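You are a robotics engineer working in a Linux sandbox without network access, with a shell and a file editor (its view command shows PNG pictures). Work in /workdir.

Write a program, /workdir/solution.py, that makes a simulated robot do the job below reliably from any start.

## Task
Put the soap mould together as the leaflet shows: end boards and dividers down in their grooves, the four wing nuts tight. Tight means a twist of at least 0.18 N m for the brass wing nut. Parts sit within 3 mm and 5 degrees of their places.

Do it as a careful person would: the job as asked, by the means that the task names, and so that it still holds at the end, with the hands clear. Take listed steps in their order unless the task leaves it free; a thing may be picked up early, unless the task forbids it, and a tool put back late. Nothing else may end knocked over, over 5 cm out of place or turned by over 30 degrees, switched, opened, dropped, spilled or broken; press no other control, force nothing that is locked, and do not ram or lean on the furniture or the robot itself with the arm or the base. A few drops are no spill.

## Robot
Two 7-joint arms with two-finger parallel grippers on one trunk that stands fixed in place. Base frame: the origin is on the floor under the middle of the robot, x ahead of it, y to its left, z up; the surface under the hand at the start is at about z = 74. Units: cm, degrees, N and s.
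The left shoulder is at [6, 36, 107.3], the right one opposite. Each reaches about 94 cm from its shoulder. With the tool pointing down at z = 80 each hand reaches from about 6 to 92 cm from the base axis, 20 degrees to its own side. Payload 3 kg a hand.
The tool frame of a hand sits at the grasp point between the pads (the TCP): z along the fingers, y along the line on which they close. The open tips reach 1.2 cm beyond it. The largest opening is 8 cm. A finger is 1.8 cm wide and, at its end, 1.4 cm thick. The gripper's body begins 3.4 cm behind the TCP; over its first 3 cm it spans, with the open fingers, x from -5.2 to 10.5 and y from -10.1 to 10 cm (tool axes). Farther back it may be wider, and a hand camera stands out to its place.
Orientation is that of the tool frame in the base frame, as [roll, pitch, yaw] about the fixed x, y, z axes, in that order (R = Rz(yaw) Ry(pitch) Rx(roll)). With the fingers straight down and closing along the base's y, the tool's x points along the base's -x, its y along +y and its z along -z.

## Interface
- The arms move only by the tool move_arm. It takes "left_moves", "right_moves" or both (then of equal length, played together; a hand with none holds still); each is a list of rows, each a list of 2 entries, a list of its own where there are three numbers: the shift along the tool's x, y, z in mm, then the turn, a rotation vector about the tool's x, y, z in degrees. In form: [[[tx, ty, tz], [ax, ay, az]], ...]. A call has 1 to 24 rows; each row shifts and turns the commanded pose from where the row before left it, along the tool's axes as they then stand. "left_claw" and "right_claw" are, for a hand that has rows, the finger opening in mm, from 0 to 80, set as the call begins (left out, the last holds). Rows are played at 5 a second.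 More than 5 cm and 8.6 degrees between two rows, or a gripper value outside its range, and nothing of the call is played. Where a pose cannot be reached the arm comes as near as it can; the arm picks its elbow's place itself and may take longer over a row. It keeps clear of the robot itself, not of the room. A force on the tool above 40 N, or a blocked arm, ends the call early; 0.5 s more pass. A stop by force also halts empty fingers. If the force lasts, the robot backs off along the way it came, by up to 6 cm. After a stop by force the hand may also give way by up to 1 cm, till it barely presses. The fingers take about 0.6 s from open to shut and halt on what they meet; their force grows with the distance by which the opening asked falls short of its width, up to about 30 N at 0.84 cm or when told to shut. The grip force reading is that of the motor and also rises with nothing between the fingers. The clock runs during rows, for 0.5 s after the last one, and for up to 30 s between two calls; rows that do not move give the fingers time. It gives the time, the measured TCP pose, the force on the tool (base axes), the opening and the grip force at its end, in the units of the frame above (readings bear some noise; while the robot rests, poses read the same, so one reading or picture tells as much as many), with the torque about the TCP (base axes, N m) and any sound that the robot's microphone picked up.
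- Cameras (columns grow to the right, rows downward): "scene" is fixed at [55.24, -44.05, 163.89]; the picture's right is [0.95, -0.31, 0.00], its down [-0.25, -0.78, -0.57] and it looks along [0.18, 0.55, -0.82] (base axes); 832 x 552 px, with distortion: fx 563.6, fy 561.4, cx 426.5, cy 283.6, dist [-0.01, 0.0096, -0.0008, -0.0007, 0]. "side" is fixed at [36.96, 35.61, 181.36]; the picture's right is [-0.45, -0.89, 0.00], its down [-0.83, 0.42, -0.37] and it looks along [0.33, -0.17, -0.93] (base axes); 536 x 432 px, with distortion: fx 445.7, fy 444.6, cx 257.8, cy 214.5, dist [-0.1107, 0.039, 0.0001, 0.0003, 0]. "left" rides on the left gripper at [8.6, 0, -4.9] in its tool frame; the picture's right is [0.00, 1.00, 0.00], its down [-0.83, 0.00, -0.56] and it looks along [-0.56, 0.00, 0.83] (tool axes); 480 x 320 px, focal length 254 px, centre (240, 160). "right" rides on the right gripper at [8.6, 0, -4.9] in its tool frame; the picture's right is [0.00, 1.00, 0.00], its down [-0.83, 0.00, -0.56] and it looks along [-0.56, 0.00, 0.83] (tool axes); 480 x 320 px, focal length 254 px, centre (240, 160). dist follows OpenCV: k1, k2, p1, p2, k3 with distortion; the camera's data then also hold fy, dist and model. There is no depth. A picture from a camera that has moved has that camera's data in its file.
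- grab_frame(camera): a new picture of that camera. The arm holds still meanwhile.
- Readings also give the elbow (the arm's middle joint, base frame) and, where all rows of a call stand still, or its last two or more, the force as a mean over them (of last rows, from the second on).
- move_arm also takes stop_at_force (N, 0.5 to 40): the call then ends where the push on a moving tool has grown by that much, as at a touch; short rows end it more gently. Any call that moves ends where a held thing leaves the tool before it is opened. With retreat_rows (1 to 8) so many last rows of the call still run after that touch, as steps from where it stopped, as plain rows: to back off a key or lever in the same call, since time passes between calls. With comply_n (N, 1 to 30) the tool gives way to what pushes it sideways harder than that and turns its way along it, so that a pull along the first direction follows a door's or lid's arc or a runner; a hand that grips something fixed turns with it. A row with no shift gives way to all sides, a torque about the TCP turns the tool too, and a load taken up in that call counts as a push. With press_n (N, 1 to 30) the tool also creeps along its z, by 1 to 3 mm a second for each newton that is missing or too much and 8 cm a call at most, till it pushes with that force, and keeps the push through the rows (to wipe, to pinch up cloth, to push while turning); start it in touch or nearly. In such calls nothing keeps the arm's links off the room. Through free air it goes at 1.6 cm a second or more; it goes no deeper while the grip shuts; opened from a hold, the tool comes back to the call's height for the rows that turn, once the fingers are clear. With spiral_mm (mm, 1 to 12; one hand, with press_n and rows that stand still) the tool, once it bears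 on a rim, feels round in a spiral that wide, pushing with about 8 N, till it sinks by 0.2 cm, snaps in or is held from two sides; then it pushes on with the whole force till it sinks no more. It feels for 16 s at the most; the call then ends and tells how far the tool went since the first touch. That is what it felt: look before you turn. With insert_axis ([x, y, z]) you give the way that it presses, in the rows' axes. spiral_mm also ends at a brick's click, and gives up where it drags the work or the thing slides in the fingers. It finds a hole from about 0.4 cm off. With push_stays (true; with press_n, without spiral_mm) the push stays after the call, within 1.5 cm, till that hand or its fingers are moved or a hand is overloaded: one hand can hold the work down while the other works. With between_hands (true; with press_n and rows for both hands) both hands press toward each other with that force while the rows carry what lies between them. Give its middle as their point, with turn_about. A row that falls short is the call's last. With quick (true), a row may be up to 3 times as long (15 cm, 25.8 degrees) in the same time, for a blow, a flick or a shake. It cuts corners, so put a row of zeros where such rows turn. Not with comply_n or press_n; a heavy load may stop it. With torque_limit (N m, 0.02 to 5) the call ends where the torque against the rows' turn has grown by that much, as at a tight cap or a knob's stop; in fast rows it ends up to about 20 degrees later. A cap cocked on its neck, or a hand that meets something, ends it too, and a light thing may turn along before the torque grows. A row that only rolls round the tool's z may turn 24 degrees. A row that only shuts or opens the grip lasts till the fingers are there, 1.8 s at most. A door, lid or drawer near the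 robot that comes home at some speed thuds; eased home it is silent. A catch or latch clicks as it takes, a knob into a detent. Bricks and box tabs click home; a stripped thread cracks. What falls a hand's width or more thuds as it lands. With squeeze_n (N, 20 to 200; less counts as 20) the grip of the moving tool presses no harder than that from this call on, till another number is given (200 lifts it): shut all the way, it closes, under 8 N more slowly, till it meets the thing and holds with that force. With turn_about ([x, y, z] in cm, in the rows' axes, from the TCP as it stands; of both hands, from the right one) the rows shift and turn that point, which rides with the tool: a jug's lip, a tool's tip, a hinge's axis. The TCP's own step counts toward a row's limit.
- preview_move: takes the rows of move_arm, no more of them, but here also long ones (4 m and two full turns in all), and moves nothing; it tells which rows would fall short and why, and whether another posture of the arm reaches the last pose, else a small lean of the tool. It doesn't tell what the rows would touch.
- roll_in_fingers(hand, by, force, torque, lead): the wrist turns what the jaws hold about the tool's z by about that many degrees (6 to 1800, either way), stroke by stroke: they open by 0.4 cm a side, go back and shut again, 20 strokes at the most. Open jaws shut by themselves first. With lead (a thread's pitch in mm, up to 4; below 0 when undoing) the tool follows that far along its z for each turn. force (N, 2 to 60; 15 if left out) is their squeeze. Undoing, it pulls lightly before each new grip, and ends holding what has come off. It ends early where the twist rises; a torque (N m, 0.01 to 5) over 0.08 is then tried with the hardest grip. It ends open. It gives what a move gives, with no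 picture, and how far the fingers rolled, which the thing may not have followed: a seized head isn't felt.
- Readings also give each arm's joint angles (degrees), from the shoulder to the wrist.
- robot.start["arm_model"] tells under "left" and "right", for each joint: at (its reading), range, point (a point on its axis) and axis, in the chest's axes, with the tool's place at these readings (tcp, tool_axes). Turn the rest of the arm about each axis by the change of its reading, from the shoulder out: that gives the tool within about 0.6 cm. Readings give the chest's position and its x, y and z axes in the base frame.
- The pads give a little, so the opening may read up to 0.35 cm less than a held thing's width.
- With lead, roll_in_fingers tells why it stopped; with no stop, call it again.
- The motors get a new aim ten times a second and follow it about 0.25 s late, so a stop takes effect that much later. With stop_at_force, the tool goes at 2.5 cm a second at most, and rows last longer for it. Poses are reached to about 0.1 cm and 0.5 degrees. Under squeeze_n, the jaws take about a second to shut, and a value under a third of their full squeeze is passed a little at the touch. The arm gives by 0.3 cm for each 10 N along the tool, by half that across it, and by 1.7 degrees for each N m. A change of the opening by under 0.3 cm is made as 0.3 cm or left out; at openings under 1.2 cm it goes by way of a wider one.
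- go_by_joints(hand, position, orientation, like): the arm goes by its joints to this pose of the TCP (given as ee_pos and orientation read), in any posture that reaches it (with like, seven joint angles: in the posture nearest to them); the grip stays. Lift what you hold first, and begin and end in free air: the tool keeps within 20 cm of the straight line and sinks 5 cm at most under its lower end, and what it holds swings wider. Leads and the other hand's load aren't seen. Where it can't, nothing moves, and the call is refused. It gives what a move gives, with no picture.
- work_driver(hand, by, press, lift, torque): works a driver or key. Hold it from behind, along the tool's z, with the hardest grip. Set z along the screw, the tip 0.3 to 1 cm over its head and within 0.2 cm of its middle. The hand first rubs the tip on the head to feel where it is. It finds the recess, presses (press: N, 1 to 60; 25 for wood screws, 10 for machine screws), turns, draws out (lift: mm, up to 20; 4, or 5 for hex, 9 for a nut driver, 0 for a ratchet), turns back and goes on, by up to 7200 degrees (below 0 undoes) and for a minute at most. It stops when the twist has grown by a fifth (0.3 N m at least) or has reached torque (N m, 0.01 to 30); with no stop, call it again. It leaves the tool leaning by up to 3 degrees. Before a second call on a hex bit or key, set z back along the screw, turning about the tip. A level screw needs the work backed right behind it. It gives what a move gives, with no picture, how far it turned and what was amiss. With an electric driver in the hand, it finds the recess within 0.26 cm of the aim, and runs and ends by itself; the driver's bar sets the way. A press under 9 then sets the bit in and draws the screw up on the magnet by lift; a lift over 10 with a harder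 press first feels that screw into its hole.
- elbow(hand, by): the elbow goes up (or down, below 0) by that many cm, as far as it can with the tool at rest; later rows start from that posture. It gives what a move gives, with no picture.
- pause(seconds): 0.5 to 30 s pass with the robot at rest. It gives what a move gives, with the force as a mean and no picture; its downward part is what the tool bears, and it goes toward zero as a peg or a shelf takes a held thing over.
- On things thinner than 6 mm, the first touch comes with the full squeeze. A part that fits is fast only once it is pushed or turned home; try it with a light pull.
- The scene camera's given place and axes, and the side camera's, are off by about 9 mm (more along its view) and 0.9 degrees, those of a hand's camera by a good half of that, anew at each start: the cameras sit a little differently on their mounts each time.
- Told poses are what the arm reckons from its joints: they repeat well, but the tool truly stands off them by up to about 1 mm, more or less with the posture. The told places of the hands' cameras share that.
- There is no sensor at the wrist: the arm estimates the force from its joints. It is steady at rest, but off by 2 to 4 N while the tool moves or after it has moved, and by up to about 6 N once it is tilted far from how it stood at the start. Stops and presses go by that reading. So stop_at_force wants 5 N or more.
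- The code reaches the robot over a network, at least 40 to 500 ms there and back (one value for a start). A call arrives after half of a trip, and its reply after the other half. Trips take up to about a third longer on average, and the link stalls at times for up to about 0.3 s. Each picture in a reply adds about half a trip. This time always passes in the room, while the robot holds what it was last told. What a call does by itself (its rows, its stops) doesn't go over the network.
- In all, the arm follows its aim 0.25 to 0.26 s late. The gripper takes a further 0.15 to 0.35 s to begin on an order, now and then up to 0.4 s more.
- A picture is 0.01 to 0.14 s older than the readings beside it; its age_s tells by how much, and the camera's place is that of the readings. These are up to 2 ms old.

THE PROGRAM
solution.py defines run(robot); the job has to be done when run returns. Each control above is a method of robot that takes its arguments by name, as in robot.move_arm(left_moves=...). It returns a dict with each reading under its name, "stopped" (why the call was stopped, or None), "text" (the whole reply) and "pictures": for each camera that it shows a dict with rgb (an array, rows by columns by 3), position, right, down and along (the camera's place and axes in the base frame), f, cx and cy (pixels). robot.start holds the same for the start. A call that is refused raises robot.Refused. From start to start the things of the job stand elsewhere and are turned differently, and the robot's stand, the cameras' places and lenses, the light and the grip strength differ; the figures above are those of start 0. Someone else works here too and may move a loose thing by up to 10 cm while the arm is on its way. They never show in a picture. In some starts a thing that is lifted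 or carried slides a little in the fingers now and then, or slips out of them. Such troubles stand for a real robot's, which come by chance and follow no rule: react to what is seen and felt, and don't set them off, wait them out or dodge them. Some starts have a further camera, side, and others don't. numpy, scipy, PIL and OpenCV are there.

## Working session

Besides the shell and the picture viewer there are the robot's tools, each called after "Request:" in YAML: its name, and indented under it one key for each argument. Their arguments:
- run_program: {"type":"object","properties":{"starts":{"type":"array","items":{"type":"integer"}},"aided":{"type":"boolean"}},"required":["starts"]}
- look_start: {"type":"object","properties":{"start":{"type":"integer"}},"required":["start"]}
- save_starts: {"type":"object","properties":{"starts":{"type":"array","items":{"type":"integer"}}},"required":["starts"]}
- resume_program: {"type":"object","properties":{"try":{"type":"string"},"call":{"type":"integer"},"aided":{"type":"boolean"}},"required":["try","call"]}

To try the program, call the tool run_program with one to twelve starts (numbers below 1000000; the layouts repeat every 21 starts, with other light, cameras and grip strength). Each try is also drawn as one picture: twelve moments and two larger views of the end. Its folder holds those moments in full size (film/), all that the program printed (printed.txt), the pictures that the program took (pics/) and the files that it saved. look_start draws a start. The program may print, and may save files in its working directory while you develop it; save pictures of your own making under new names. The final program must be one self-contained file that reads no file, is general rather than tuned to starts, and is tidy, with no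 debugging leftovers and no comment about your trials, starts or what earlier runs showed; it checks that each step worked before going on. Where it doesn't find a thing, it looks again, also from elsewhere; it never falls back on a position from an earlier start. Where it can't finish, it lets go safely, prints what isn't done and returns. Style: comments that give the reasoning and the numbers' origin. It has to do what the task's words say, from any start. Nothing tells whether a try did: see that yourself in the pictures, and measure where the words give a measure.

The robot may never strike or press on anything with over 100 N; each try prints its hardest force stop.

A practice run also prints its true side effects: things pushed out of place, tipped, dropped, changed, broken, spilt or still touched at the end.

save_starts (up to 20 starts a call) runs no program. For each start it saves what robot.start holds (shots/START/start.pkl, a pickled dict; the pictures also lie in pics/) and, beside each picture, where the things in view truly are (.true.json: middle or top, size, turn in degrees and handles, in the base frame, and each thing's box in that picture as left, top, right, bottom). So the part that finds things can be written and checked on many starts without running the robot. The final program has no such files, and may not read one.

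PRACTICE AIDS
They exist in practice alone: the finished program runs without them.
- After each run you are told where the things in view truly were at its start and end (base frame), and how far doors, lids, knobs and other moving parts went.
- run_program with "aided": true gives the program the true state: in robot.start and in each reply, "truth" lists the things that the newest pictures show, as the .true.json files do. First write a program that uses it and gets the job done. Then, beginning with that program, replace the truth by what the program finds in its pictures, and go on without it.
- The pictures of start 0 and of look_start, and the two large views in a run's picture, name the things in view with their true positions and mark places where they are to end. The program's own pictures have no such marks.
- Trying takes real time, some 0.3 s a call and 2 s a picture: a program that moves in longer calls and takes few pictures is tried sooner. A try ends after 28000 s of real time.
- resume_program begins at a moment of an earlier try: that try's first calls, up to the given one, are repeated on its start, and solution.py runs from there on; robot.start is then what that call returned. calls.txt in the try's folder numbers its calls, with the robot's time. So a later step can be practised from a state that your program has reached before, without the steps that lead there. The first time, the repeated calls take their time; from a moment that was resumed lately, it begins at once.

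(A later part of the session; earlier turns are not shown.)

```bash
cd /workdir; cat src/e_find.py src/f_bench.py
```

```text
# ---------------------------------------------------------------- finding the parts
def evidence(views, material, z, grid, hidden_by=()):
    """From -1 to 1 for each cell: do the views show that material there, at height z?"""
    points, channel = grid.points(z), MATERIALS.index(material)
    total = 0
    for view in views:
        image = np.ascontiguousarray(view.materials[..., [channel, -1]])
        for thing in hidden_by:
            for corners in thing.shape.corners:
                pixels = view.project(thing.seen_from(view)(corners))
                cv2.fillConvexPoly(image, cv2.convexHull(np.round(pixels).astype(np.int32)), (0, 0))
        total = total + view.sample(image, points)
    return np.float32((2 * total[..., 0] - total[..., 1]) / (total[..., 1] + 0.1))


def coverage(views, material, points):
    """The share of these points at which the views show that material."""
    total = sum(view.sample(view.materials[..., [MATERIALS.index(material), -1]], points[None]).sum((0, 1))
                for view in views)
    return total[0] / (total[1] + 0.1)


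def candidates(solids, place, seen, grid, band, yaws, count):
    """The best places on a map for the outline of some solids, as (score, pose); scores go up to 1.

    The material should fill the outline and be missing from a band around it.
    """
    corners = np.concatenate(solids)
    radius = int((np.linalg.norm(place(0, 0, 0)(corners)[:, :2], axis=1).max() + band) / grid.cell) + 2
    best, best_yaw = np.full(grid.shape, -np.inf), np.zeros(grid.shape)
    for yaw in yaws:
        fine = np.zeros((4 * (2 * radius + 1),) * 2, np.uint8)
        for solid in solids:
            cells = 4 * (place(0, 0, yaw)(solid)[:, 1::-1] / grid.cell + radius + 0.5) - 0.5
            cv2.fillConvexPoly(fine, cv2.convexHull(np.round(cells).astype(np.int32)), 1)
        away = cv2.distanceTransform(1 - fine, cv2.DIST_L2, 3) * grid.cell / 4
        around = np.float32((away > 0.25 * band) & (away < band))
        kernel = cv2.resize(np.float32(0.6 * fine / fine.sum() - 0.4 * around / around.sum()),
                            (2 * radius + 1,) * 2, interpolation=cv2.INTER_AREA) * 16
        score = cv2.filter2D(seen, -1, kernel, borderType=cv2.BORDER_CONSTANT)
        best_yaw[score > best] = yaw
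        best = np.maximum(best, score)
    found = []
    for _ in range(count):
        index = np.unravel_index(best.argmax(), grid.shape)
        pose = place(*grid.xy[index], best_yaw[index])
        found.append((best[index], pose))
        # The next place has to lie clear of this one.
        local = pose.inverse()(grid.points(pose(corners)[:, 2].mean()))
        best[np.linalg.norm(local - np.clip(local, corners.min(0), corners.max(0)), axis=-1) < band] = -np.inf
    return found


def edge_offsets(view, thing, scene, reach):
    """Where the picture shows the model's edges, within `reach` cm of where they are expected.

    Returns the edge points that should show, their offsets in pixels (nan if none
    was found) and how each offset grows as its point shifts in the base frame.
    """
    camera, pose = view.pose, thing.seen_from(view)
    points = pose(thing.shape.points)
    pixels, depth = view.project(points), camera.inverse()(points)[:, 2]
    along = view.project(points + 0.01 * thing.shape.tangents @ pose.R.T) - pixels
    column, row = np.clip(np.round(pixels).astype(int), 0, view.size - 1).T
    index = np.flatnonzero((depth > 3) & (pixels > 3).all(1) & (pixels < view.size - 4).all(1)
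                           & view.clear[row, column] & (np.linalg.norm(along, axis=1) * depth > 0.002 * view.f))
    pixels, depth, along = pixels[index], depth[index], unit(along[index])
    across = along[:, ::-1] * [-1, 1]

    # An edge counts if nothing hides it and the models promise a clean step in colour across it.
    beside = view.rays(pixels + np.array([-1.5, -0.2, 0.2, 1.5])[:, None, None] * across) @ camera.R.T
    met, looks = cast(camera.p, beside.reshape(-1, 3), [(t.shape, t.seen_from(view)) for t in scene])
    met, looks = met.reshape(4, -1)[1:3] - depth, looks.reshape(4, -1, 4)
    step, wide = looks[2] - looks[1], looks[3] - looks[0]
    size, cue = np.linalg.norm(step[:, :3], axis=1), unit(step[:, :3])
    # Brass is dull or dazzling by turns; its cue is the yellow beyond that of the background.
    brass = np.abs(step[:, 3]) > 0.5
    red, green, blue, _ = np.where(step[:, 3:] > 0, looks[1], looks[2]).T
    cue[brass] = (step[:, 3:] * np.c_[(blue - green) / red, np.ones_like(red), -np.ones_like(red)])[brass]
    size[brass] = 0.25
    # The hand's shadow changes the looks of what it holds, so there any step will do.
    shaded = bool(thing.holder) and thing.shape is not NUT
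    useful = ((met.max(0) > -0.15) & (met.min(0) > -0.6) & (met.min(0) < 0.6)
              & (brass | (size > (0.15 if shaded else 0.6))) & (np.linalg.norm(step - wide, axis=1) < 0.5 * size))
    index, pixels, depth, along, across, size, cue = (
        a[useful] for a in (index, pixels, depth, along, across, size, cue))
    if not len(index):
        return index, np.zeros(0), np.zeros((0, 3))

    span = np.clip(reach * view.f / depth, 2.5, 30)
    shifts = np.arange(-int(2 * span.max()) - 6, int(2 * span.max()) + 7) / 2
    line = pixels[:, None] + shifts[:, None] * across[:, None]
    profile = sum(cv2.remap(view.colours, np.float32(line + k * along[:, None]), None, cv2.INTER_CUBIC,
                            borderMode=cv2.BORDER_REPLICATE) for k in (-1, 0, 1)) / 3
    slope = 2 * ndimage.gaussian_filter1d(profile, 1.8, axis=1, order=1)
    slope = np.linalg.norm(slope, axis=2) if shaded else np.einsum('nkc,nc->nk', slope, cue)
    # Blur spreads a step over 3 to 5 pixels; a slope of a third of that still counts.
    is_peak = (slope == ndimage.maximum_filter1d(slope, 3, axis=1)) & (slope > (0.025 if shaded else 0.08 * size[:, None]))
    merit = is_peak * slope * np.clip(1 - (shifts / span[:, None]) ** 2, 0, 1)
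    rows, peak = np.arange(len(index)), np.clip(merit.argmax(1), 1, len(shifts) - 2)
    offsets = shifts[peak] + vertex(*(slope[rows, peak + k] for k in (-1, 0, 1))) / 2
    offsets[merit.max(1) <= 0] = np.nan
    sight = view.rays(pixels)[:, :2]
    growth = np.c_[across, -(across * sight).sum(1)] * (view.f / depth)[:, None]
    return index, offsets, growth @ camera.R.T


# How far a thing may be off in x, y, z and about these axes, in the frame that its pose is given in.
STANDING = (1.0, 1.0, 0.05, 0.0, 0.0, 6.0)
SEATED = (0.2, 0.2, 0.3, 0.5, 0.5, 3.0)
IN_SLOT = (0.5, 0.5, 0.05, 0.5, 0.5, 2.0)
SEARCHING, TRACKING = (1.5, 0.8, 0.4, 0.2), (0.5, 0.25, 0.15)


def fit(things, views, scene, freedom=STANDING, reaches=TRACKING):
    """Moves the things, as one, till their edges meet those in the views.

    Returns the share of the expected edge points that are then met.
    """
    first = things[0]
    scene = [t for t in scene if t not in things] + things
    scale = np.r_[freedom[:3], np.radians(freedom[3:])]
    moved, share = np.zeros(6), 0.0
    for reach in reaches:
        # A held thing pivots between the pads.
        pivot = np.zeros(3) if first.holder else first.middle
        rows, offsets = [], []
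        for view, thing in itertools.product(views, things):
            index, offset, growth = edge_offsets(view, thing, scene, reach)
            growth = growth @ view.tool.R if first.holder else growth
            rows.append(np.c_[growth, np.cross(thing.pose(thing.shape.points[index]) - pivot, growth)])
            offsets.append(offset)
        rows, offsets = np.concatenate(rows), np.concatenate(offsets)
        found = np.isfinite(offsets)
        if found.sum() < 8:
            return 0.0
        J, offsets, step = rows[found] * scale, offsets[found], np.zeros(6)
        for tolerance in np.geomspace(max(1.0, np.median(np.abs(offsets)) * 2), 0.7, 6):
            weight = 1 / (1 + ((offsets - J @ step) / tolerance) ** 2)
            step = np.linalg.solve(J.T @ (weight[:, None] * J) + np.eye(6), J.T @ (weight * offsets) - moved)
        moved += step
        R = turn(np.degrees((step * scale)[3:]))
        for thing in things:
            thing.pose = Pose(pivot + (step * scale)[:3] - R @ pivot, R) @ thing.pose
        # An edge is met within a pixel and a half, or within a mm where that is more.
        slack = np.maximum(1.5, 0.1 * np.linalg.norm(rows[found, :3], axis=1))
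        share = (np.abs(offsets - J @ step) < slack).sum() / max(len(found), 20)
    return share


# ---------------------------------------------------------------- what stands where
# The share of met edges is 0.8 or more for a part that is there, and mostly under 0.5 for a wrong guess.
FOUND = 0.62
HALF_TURN = Pose.flat(0, 0, 0, 180)
PARTS = {BASE: 1, BLOCK: 1, SIDE: 2, END: 2, DIVIDER: 4, NUT: 4}
STUDS = np.array([[x, y, STUD_HEIGHT] for x in (-STUD_X, STUD_X) for y in (-STUD_Y, STUD_Y)])


def standing(x, y, yaw):
    return Pose.flat(x, y, TABLE, yaw)


def side_seat(k):
    """In the base's frame; the grooves face inward."""
    return Pose.flat(0, (-STUD_Y, STUD_Y)[k], BASE_SIZE[2], 180 * k)


def board_seat(k):
    return Pose([GROOVE_X[k], 0, BASE_SIZE[2]])


def nut_seats(k):
    """A nut may point any way on its stud, and be up to 7 mm short of the rim."""
    return [Pose.flat(*STUDS[k, :2], RIM - TABLE + 0.2, yaw) for yaw in range(0, 180, 15)]


def slot(k):
    return Pose([SLOT_X[k], 0, SLOT_FLOOR])


def circle_points(radius):
    return np.insert(circle(0, 0, radius), 2, 0, axis=1)


class Bench:
    """The table and the things on it."""

    def __init__(self):
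        self.coarse, self.fine = Grid(0.5), Grid(0.2)
        self.things = []
        self.front = self.right = self.left = self.backdrop = None

    def all(self, shape):
        return [thing for thing in self.things if thing.shape is shape]

    def loose(self, shape):
        return [thing for thing in self.all(shape) if thing.seat is None]

    def seated(self, shape):
        return {thing.seat: thing for thing in self.all(shape) if thing.seat is not None}

    def missing(self, shape):
        return PARTS[shape] - len(self.all(shape))

    def at(self, pose):
        return any(np.linalg.norm(thing.pose.p - pose.p) < 1.5 for thing in self.things)

    @property
    def base(self):
        return next(iter(self.all(BASE)), None)

    @property
    def block(self):
        return next(iter(self.all(BLOCK)), None)

    def scene(self, holder=None):
        return [t for t in self.things if t.holder in (None, holder)]

    def mould(self):
        """The base and what has been put on it."""
        return [self.base] + [t for t in self.things if t.seat is not None]

    def on_table(self, xy, margin=0.0):
        x, y = xy[..., 0], xy[..., 1]
        return (x > self.front + margin) & (y > self.right + margin) & (y < self.left - margin)

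    def find_table(self, views):
        """Its edges, where the grey top gives way to the orange floor, and the things along its back."""
        grid = self.fine
        filled = evidence(views, 'filled', TABLE, grid)
        xs, ys = grid.xy[:, 0, 0], grid.xy[0, :, 1]
        bare_rows = np.median(filled[:, np.abs(ys - 5) < 45], axis=1) < -0.5
        self.front = xs[bare_rows.argmax()]
        strip = filled[(xs > self.front + 3) & (xs < self.front + 18)]
        bare_columns = ndimage.binary_opening(np.percentile(strip, 30, axis=0) < -0.8, np.ones(10))
        self.right, self.left = ys[bare_columns][[0, -1]]
        # The leaflet leans back by 30 degrees from its white lower edge; the job's parts end at about x = 90.
        white = ndimage.binary_opening(evidence(views, 'board top', TABLE, grid) > 0, np.ones((3, 30)))
        behind = np.maximum.accumulate(white & (grid.xy[..., 0] > 88), axis=0)
        behind = ndimage.binary_dilation(behind, np.ones((5, 15))) | (grid.xy[..., 0] > 106)
        self.backdrop = TABLE + np.minimum(behind * 1.5 + behind.cumsum(0) * grid.cell / np.tan(np.radians(30)), 28)

    def places(self, views, material, z, shape, place, yaws, count):
        """Where a shape may be, going by where its material shows at height z."""
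        grid = self.coarse if shape.high[0] > 10 else self.fine
        seen = evidence(views, material, z, grid, self.scene())
        # A side may stand out over the table's edge by a little.
        seen = np.where(self.on_table(grid.xy, -3.0 if shape is SIDE else 0.0), seen, np.float32(0))
        found = candidates(shape.corners, place, seen, grid, 1.0 if shape is NUT else 1.5, yaws, count)
        return [pose for score, pose in found if score > 0.25]

    def add(self, shape, poses, views, freedom=STANDING, reaches=SEARCHING, others=()):
        """Takes the guess that fits the views best as a new thing, if any fits and one is missing."""
        if not self.missing(shape):
            return None
        things = [Thing(shape, pose) for pose in poses]
        shares = [fit([thing], views, self.scene() + list(others), freedom, reaches) for thing in things]
        best = things[np.argmax(shares)]
        print('  add', shape.name, best.middle, np.round(shares, 2))
        if max(shares) < FOUND or any(np.linalg.norm(t.middle - best.middle) < 1.5 for t in self.things):
            return None
        self.things.append(best)
        return best

    def locate_base(self, views, last):
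        """The base's pose, the same way round as its last one, and the seats that have a side on them."""
        def guesses():
            yield from [last] if last else []
            for z in (TABLE + 1, RIM - 2):
                yield from self.places(views, 'filled', z, BASE, standing, np.arange(0, 180, 2), 3)
        for pose in guesses():
            if last and abs(wrap(pose.yaw - last.yaw)) > 90:
                pose = pose @ HALF_TURN
            choices = ([], [0], [1], [0, 1]) if last else ([],)
            groups = [[Thing(BASE, pose)] + [Thing(SIDE, pose @ side_seat(k)) for k in seats] for seats in choices]
            shares = [fit(group, views, self.things, reaches=SEARCHING) for group in groups]
            print('  base', pose.p, np.round(shares, 2))
            if max(shares) > FOUND:
                return groups[np.argmax(shares)][0].pose, choices[np.argmax(shares)]
        raise Failed('the base was not found')

    def follow_mould(self, views, holder):
        """Finds the mould again while a hand holds a part."""
        known, last = self.things, self.base.pose
        self.things = [thing for thing in known if thing.holder == holder]
        try:
            pose, _ = self.locate_base(views, last)
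        finally:
            self.things = known
        self.place_mould(pose)

    def place_mould(self, pose):
        change = pose @ self.base.pose.inverse()
        for thing in self.mould():
            thing.pose = change @ thing.pose

    def find_block(self, views, last):
        """The light tops of its boards give it away; with few of them left, its own outline does."""
        def boards(pose):
            return [Thing(shape, pose @ slot(k)) for k, shape in enumerate(BOARDS)]

        def guesses():
            yield from [last] if last else []
            seen = evidence(views, 'board top', TABLE + SLOT_FLOOR + END_SIZE[2], self.fine, self.scene())
            seen[~self.on_table(self.fine.xy)] = 0
            solids = [board.solids()[0] for board in boards(Pose())]
            yield from (pose for _, pose in candidates(solids, standing, seen, self.fine, 1.5, np.arange(0, 180, 3), 3))
            yield from self.places(views, 'filled', TABLE + 1.5, BLOCK, standing, np.arange(0, 180, 2), 5)
        for pose in guesses():
            if block := self.add(BLOCK, [pose], views, others=boards(pose)):
                every = boards(block.pose)
                for board in every:
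                    self.add(board.shape, [board.pose], views, IN_SLOT, SEARCHING[1:],
                             [b for b in every if b is not board and not self.at(b.pose)])
                return

    def find_seated(self, views, shape, seats):
        """Parts of this shape in their seats, given in the base's frame by their numbers."""
        for k, poses in seats.items():
            thing = self.add(shape, [self.base.pose @ pose for pose in poses], views, SEATED, SEARCHING[2:])
            if thing and self.sits(thing, k):
                thing.seat = k

    def sits(self, thing, k):
        """Whether a part is down in that seat; the task allows 3 mm. A nut need only be on its stud."""
        place = self.base.pose.inverse() @ thing.pose
        if thing.shape is NUT:
            return np.linalg.norm(place.p[:2] - STUDS[k, :2]) < 0.4 and place.lean < 8
        seat = side_seat(k) if thing.shape is SIDE else board_seat(k)
        return np.linalg.norm(place.p - seat.p) < 0.28 and place.lean < 2.5

    def find_all(self, views):
        """Works out afresh where every part is, whatever has happened to it."""
        last_base, last_block = (thing and thing.pose for thing in (self.base, self.block))
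        known, self.things = self.things, []
        if self.front is None:
            self.find_table(views)
        try:
            pose, seats = self.locate_base(views, last_base)
        except Failed:
            self.things = known
            raise
        self.things.append(Thing(BASE, pose))
        self.find_seated(views, SIDE, {k: [side_seat(k)] for k in seats})
        if len(self.mould()) == 3:
            for shape in (DIVIDER, END):
                self.find_seated(views, shape, {k: [board_seat(k)] for k in range(6) if BOARDS[k] is shape})
            brass = [coverage(views, 'brass', pose(stud + circle_points(0.6))) for stud in STUDS]
            print('  brass', brass)
            self.find_seated(views, NUT, {k: nut_seats(k) for k in range(4) if brass[k] > 0.2})
        self.find_block(views, last_block)
        if self.missing(SIDE):
            for pose in self.places(views, 'beech top', TABLE + SIDE_SIZE[2], SIDE, standing, np.arange(0, 180, 1.5), 4):
                self.add(SIDE, [pose, pose @ HALF_TURN], views)
        for place, z in ((lying_nut, 0.5), (standing, 1.2)):
            if self.missing(NUT):
                for pose in self.places(views, 'brass', TABLE + z, NUT, place, np.arange(0, 360, 12), 8):
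                    self.add(NUT, [pose], views)
```

```bash
cd /workdir; cat src/g_plan.py src/h_job.py
```

```text
# ---------------------------------------------------------------- room for the hand
def patch(corner, first, second, spacing):
    """Points over a parallelogram."""
    u, v = (np.linspace(0, 1, int(np.linalg.norm(side) / spacing) + 2) for side in (first, second))
    return (np.array(corner) + u[:, None, None] * first + v[:, None] * second).reshape(-1, 3)


def body_points():
    """The hand behind its fingers, in the tool frame, 3 mm larger than it measures in pictures."""
    angle = np.arange(0, 2 * np.pi, 0.3)
    wrist = [np.c_[5.5 * np.cos(angle), 5.5 * np.sin(angle), 0 * angle - back] for back in (11, 15, 20, 25)]
    outline = [(-2.0, -3.1, 10.6), (2.0, -3.1, 10.6), (3.4, -4.8, 10.6), (9.9, -4.8, 4.6), (11.2, -6.7, 4.6),
               (-2.0, -3.1, 10.6), (-3.4, -4.8, 10.6), (-2.8, -4.4, 2.1), (-5.4, -4.4, 2.1), (-5.5, -8.0, 2.1)]
    faces = [patch([x0, -min(y0, y1), z0], [x1 - x0, 0, z1 - z0], [0, 2 * min(y0, y1), 0], 0.9)
             for k, ((x0, z0, y0), (x1, z1, y1)) in enumerate(zip(outline, outline[1:])) if k != 4]
    return np.concatenate(wrist + faces)


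BODY = body_points()


def hand_points(opening):
    outline = [(0.0, 1.25), (1.4, 1.25), (1.55, -0.6), (3.4, -3.4)]
    faces = [patch([-0.9, side * (opening / 2 + y0), z0], [0, side * (y1 - y0), z1 - z0], [1.8, 0, 0], 0.5)
             for side in (1, -1) for (y0, z0), (y1, z1) in zip(outline, outline[1:])]
    return np.concatenate(faces + [BODY])


class Relief:
    """How high things stand over each cell of the table; they count 3 mm wider than they are."""

    def __init__(self, bench, without=()):
        self.bench, self.grid = bench, bench.fine
        heights = np.float32(bench.backdrop)
        solids = [solid for thing in bench.scene() if thing not in without for solid in thing.solids()]
        for solid in sorted(solids, key=lambda solid: solid[:, 2].max()):
            cv2.fillConvexPoly(heights, cv2.convexHull(self.grid.cells(solid)[:, ::-1].copy()), solid[:, 2].max())
        self.heights = cv2.dilate(heights, cv2.getStructuringElement(cv2.MORPH_ELLIPSE, (3, 3)))
        self.room = ndimage.distance_transform_edt((self.heights < TABLE + 0.1) & bench.on_table(self.grid.xy))
        self.room *= self.grid.cell

    def at(self, values, points):
        return values[tuple(np.moveaxis(self.grid.cells(points), -1, 0))]

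    def admits(self, poses, opening):
        """Whether the hand can come straight down to each pose."""
        points = hand_points(opening)
        placed = np.array([pose(points) for pose in poses])
        return (placed[..., 2] > self.at(self.heights, placed) - 0.02).all(1)


# ---------------------------------------------------------------- a route for the base
def on_base(states, local):
    """Where a point of the base lies when the base has this x, y and yaw."""
    x, y, yaw = np.moveaxis(np.asarray(states), -1, 0)
    c, s = np.cos(np.radians(yaw)), np.sin(np.radians(yaw))
    return np.stack([x + c * local[0] - s * local[1], y + s * local[0] + c * local[1]], -1)


def spare_reach(states, arms):
    """By how much upright hands reach the farthest of the places in the mould.

    Either hand may do a nut; the sides stand on the left and the boards on the right.
    """
    left, right = (arm.kinematics for arm in arms)
    radii = [np.minimum(left.radius(on_base(states, stud)), right.radius(on_base(states, stud))) for stud in STUDS]
    radii += [left.radius(on_base(states, side_seat(k).p)) for k in (0, 1)]
    radii += [right.radius(on_base(states, board_seat(k).p)) for k in (0, 5)]
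    return Kinematics.UPRIGHT_REACH - np.maximum.reduce(radii)


def base_distance(states, xy):
    """How near the base comes to each of the places xy, over all these states."""
    local = np.array([standing(*state).inverse()(np.c_[xy, np.zeros(len(xy))])[:, :2] for state in states])
    return np.linalg.norm(np.maximum(np.abs(local) - np.array(BASE_SIZE[:2]) / 2, 0), axis=-1).min(0)


class BaseRoute:
    """Slides the base, in thought, to where the hands can reach all of it.

    A hand steers it by spreading its fingers between the two studs of one end.
    States are the base's x, y and yaw, the yaw pointing at the end that is held.
    """

    TURN = 4.0
    REGRIP = 40.0

    def __init__(self, bench, arms):
        self.bench, self.arms = bench, arms
        here = bench.base.pose
        x, y = here.p[0] + np.arange(-34, 9), here.p[1] + np.arange(-26, 27)
        yaw = here.yaw + np.arange(0, 360, self.TURN)
        self.states = np.stack(np.meshgrid(x, y, yaw, indexing='ij'), -1)
        self.start = (34, 26, 0)
        nuts = bench.loose(NUT)
        self.hard = self.gaps([t for t in bench.things if t not in bench.mould() + nuts], True)
        self.soft = self.gaps(nuts, False)
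        self.spare = spare_reach(self.states, arms)

    def gaps(self, things, with_table):
        """The distance from the base's rim to the nearest of these things, in each state."""
        bench = self.bench
        relief = Relief(bench, [t for t in bench.things if t not in things])
        room = relief.room if with_table else ndimage.distance_transform_edt(
            relief.heights <= np.float32(bench.backdrop) + 0.1) * relief.grid.cell
        half = np.array(BASE_SIZE[:2]) / 2
        rim = [half * [t, s] for s in (-1, 1) for t in np.linspace(-1, 1, 25)]
        rim += [half * [s, t] for s in (-1, 1) for t in np.linspace(-1, 1, 11)]
        return np.minimum.reduce([relief.at(room, on_base(self.states, point)) for point in rim])

    def pulled(self, handle, shift):
        """The states that the base goes through when it is dragged by one point, and their index.

        It turns like a trailer; its feet rub at about 13.5 cm from its middle.
        """
        state, path = self.states[self.start].copy(), []
        for _ in range(8):
            arm = on_base(state, handle) - state[:2]
            angle = (arm[0] * shift[1] - arm[1] * shift[0]) / 8 / (13.5 ** 2 + arm @ arm)
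            state = state + [*(shift / 8 + angle * arm[::-1] * [1, -1]), np.degrees(angle)]
            path.append(state)
        steps = np.round((np.array(path) - self.states[self.start]) / [1, 1, self.TURN]).astype(int)
        return np.array(path), tuple((steps + self.start).T)

    def plan(self):
        """The first leg of the cheapest route, as (arm, hand yaw less base yaw, states); and all its states."""
        grips = [(arm, flip) for arm in self.arms for flip in (0, 180)]
        hand = on_base(self.states, [STUD_X, 0])
        free = self.hard > 0.3
        free[self.start[:2]][[0, len(self.states[0, 0]) // 2]] = True
        usable = np.array([free & arm.kinematics.reaches_upright(hand, self.states[..., 2] + flip)
                           for arm, flip in grips])
        number = np.where(usable, usable.cumsum().reshape(usable.shape) - 1, -1)
        # A narrow gap costs up to 9 times the way; a nut in the way has to be put aside first.
        price = 1 + 8 * ramp(self.hard, 2.0, 0.3) + 8 * ramp(self.soft, 1.2, 0.2)
        price, links = np.broadcast_to(price, usable.shape), []

        def link(others, cost):
            both = usable & (others >= 0)
            links.append((number[both], others[both], np.broadcast_to(cost, usable.shape)[both]))
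        padded = np.pad(number, [(0, 0), (1, 1), (1, 1), (0, 0)], constant_values=-1)
        for step in itertools.product((-1, 0, 1), repeat=3):
            if any(step):
                length = np.hypot(np.hypot(*step[:2]), np.radians(self.TURN) * 10 * step[2])
                link(np.roll(padded, step, (1, 2, 3))[:, 1:-1, 1:-1], price * length)
        half = usable.shape[3] // 2
        for other, end in itertools.product(range(4), (0, half)):
            if other or end:
                link(np.roll(number, (other, end), (0, 3)), self.REGRIP)
        rows, columns, costs = map(np.concatenate, zip(*links))
        starts = number[(slice(None),) + self.start[:2]][:, [0, half]]
        if starts.max() < 0:
            return None
        count = usable.sum()
        cost, before, _ = dijkstra(sparse.csr_matrix((costs, (rows, columns)), (count, count)),
                                   indices=starts[starts >= 0], min_only=True, return_predecessors=True)
        # Reach to spare, up to 3 cm, and room around the mould are worth a longer way.
        spare = self.spare
        lack = np.where(spare > 0.5, 10 * np.maximum(3 - spare, 0) + 6 * np.maximum(4 - self.hard, 0), np.inf)
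        total = cost + np.broadcast_to(lack, usable.shape)[usable]
        if not np.isfinite(total.min()):
            return None
        nodes = [total.argmin()]
        while before[nodes[-1]] >= 0:
            nodes.append(before[nodes[-1]])
        route = np.argwhere(usable)[nodes[::-1]]
        states = self.states[tuple(route[:, 1:].T)]
        regrips = (np.diff(route[:, 0]) != 0) | (np.abs(wrap(np.diff(states[:, 2]))) > 90)
        leg = states[:np.append(regrips, True).argmax() + 1]
        return (*grips[route[0, 0]], leg), states


# ---------------------------------------------------------------- handling
def between_pads(pose):
    """The pose in the tool frame once the pads have centred a thing and turned it square to them."""
    axis = pose.R[:, np.abs(pose.R[1]).argmax()]
    pose = Pose(R=turn(np.degrees(np.cross(axis * np.sign(axis[1]), [0, 1, 0])))) @ pose
    return pose.shifted([0, -pose.p[1], 0])


def resting(shape, xy, R, level=TABLE):
    """The pose, turned by R, at which a shape's middle is over xy and its lowest point at that level."""
    lowest = (np.concatenate(shape.corners) @ R[2]).min()
    return Pose(np.append(xy - (R @ (shape.low + shape.high))[:2] / 2, level - lowest), R)


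def skimming(point, yaw, tilt):
    """The tool's pose that has a low point between the pads, the fingertips 0.5 mm over the table."""
    R = down(yaw, tilt)
    height = TABLE + 0.05 - 1.25 * R[2, 2] + 0.9 * abs(R[2, 0])
    # The more the hand leans, the nearer the point has to be to the pads' lower corner.
    x = -0.6 * np.clip(tilt / 30, -1, 1)
    return Pose(point - R @ [x, 0, (point[2] - height - x * R[2, 0]) / R[2, 2]], R)


class Grip:
    """The tool's pose in a thing's frame, and the thing's width between the pads."""

    def __init__(self, pose, width, play=0.6, spread=0.0):
        self.pose, self.width, self.spread = pose, width, spread
        # Under 1.2 cm the fingers go by way of a wider opening.
        self.opening = min(max(width + 2 * play, 1.4), 8.0)

    def holds(self, opening):
        """The pads give, so the opening reads up to 0.35 cm less than the width."""
        return max(self.width - 0.37 - self.spread, 0.1) < opening < self.width + 0.15 + self.spread


class Hands:
    """Takes, carries and sets down things."""

    def __init__(self, robot):
        self.arms = self.left, self.right = Arm(robot, 'left'), Arm(robot, 'right')
        self.bench = Bench()

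    def use(self, arm):
        """The arms work one at a time; the other waits beside the robot."""
        for other in self.arms:
            if other is not arm:
                other.park()
        return arm

    @staticmethod
    def can_come_down(arm, relief, poses, opening):
        """For each pose, whether the arm reaches it and the hand has room on its way down to it."""
        able = relief.admits(poses, opening)
        for rise in (0.0, 9.0):
            if able.any():
                able[able] = arm.kinematics.reaches([pose.raised(rise) for pose in itertools.compress(poses, able)])
        return able

    def choose(self, thing, grips, goals, arms):
        """The first grip, with an arm and a goal, that serves both to take the thing and to put it there."""
        relief = Relief(self.bench, [thing])
        for grip, arm in itertools.product(grips, arms):
            if self.can_come_down(arm, relief, [thing.pose @ grip.pose], grip.opening)[0]:
                for first in range(0, len(goals), 200):
                    some = goals[first:first + 200]
                    able = self.can_come_down(arm, relief, [goal @ grip.pose for goal in some], grip.opening)
                    if able.any():
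                        return arm, grip, some[able.argmax()]
        return None

    def sees(self, arm, things, freedom=STANDING, view=None):
        """Fits things to a new picture; someone may have moved them since they were last seen."""
        poses = [thing.pose for thing in things]
        if fit(things, [view or arm.look()], self.bench.scene(arm.name), freedom, SEARCHING[1:]) > FOUND:
            return True
        for thing, pose in zip(things, poses):
            thing.pose = pose
        return False

    def relook(self, arm, things, freedom=STANDING, view=None):
        if not self.sees(arm, things, freedom, view):
            raise Failed(f'the {things[0].shape.name} is not where it was')

    def lower(self, arm, goal):
        """Straight to a pose that should be free, feeling for what may be in the way."""
        if not arm.move(goal, step=0.5, settle=1, stop_at_force=10):
            raise Failed(f'the {arm.name} hand met something at {np.round(arm.pose.p, 1)}')

    def close_on(self, arm, things, grip):
        """Grips the first of some things that stand together."""
        thing = things[0]
        # From 6 cm up the camera sees the thing ahead of the fingers.
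        self.use(arm).travel((thing.pose @ grip.pose).raised(6), claw=grip.opening)
        self.relook(arm, things)
        goal = thing.pose @ grip.pose
        arm.move(goal.raised(4))
        self.lower(arm, goal)
        arm.hold = grip
        if not grip.holds(arm.grip(0, rows=6)):
            raise Failed(f'the fingers missed the {thing.shape.name}')

    def take(self, arm, thing, grip):
        self.close_on(arm, [thing], grip)
        held = arm.look().tool.inverse() @ thing.pose
        arm.load, arm.origin = thing, thing.pose
        thing.pose = arm.gripped = held if grip.spread else between_pads(held)
        thing.holder = arm.name

    def release(self, arm):
        """Lets go and rises till the camera sees the thing."""
        thing = arm.load
        thing.pose = arm.look().tool @ thing.pose
        thing.holder = arm.load = None
        arm.grip(arm.hold.opening)
        arm.move(arm.aim.raised(7), step=2.0)

    def check_load(self, arm, view):
        """Measures how the load lies in the fingers: it can slide between the pads and pivot on them."""
        thing = arm.load
        if not arm.hold.holds(arm.opening):
            raise Failed(f'the {thing.shape.name} slipped out of the fingers')
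        thing.pose = arm.gripped
        fit([thing], [view], self.bench.scene(arm.name), (0.01, 0.03, 0.01, 0.3, 0.05, 0.3))

    def put_down(self, arm, goal):
        """Sets the load on the table."""
        arm.travel((goal @ arm.load.pose.inverse()).raised(2))
        self.check_load(arm, arm.look())
        self.lower(arm, goal @ arm.load.pose.inverse())
        self.release(arm)

    def carry(self, thing, grips, goals):
        """Moves a thing to the first of these places on the table that it can get to; False if none."""
        plan = self.choose(thing, grips, goals, self.arms)
        if plan:
            self.take(plan[0], thing, plan[1])
            self.put_down(plan[0], plan[2])
        return bool(plan)

    def let_go(self):
        """After a mishap: what is still held goes back where it came from, and the hands rise clear."""
        for arm in self.arms:
            arm.aim = arm.look().tool
            if arm.load and arm.hold.holds(arm.opening):
                goal = arm.origin @ arm.load.pose.inverse()
                try:
                    arm.travel(goal.raised(2.5))
                    arm.move(goal, step=0.3, settle=1, stop_at_force=8)
                except Failed as reason:
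                    print(f'Letting go here: {reason}.')
            if arm.load:
                arm.load.holder, arm.load.pose, arm.load = None, arm.origin, None
            if arm.aim.p[2] < SKYLINE + 8:
                arm.grip(arm.hold.opening if arm.hold else 5.0)
                arm.move(arm.aim.at_height(SKYLINE + 9), step=1.5)

    def line_up(self, arm, place):
        """Brings the load to the pose that `place` gives for each new picture."""
        for _ in range(4):
            view = arm.look()
            self.check_load(arm, view)
            want = place(view) @ arm.load.pose.inverse()
            corners = np.concatenate(arm.load.solids())
            error = np.abs(want(corners) - view.tool(corners)).max(0)
            print('    line_up', error)
            # The arm's own friction leaves about 0.5 mm.
            if (error < [0.07, 0.07, 0.12]).all():
                break
            arm.move(want @ view.tool.inverse() @ arm.aim, settle=1)
```

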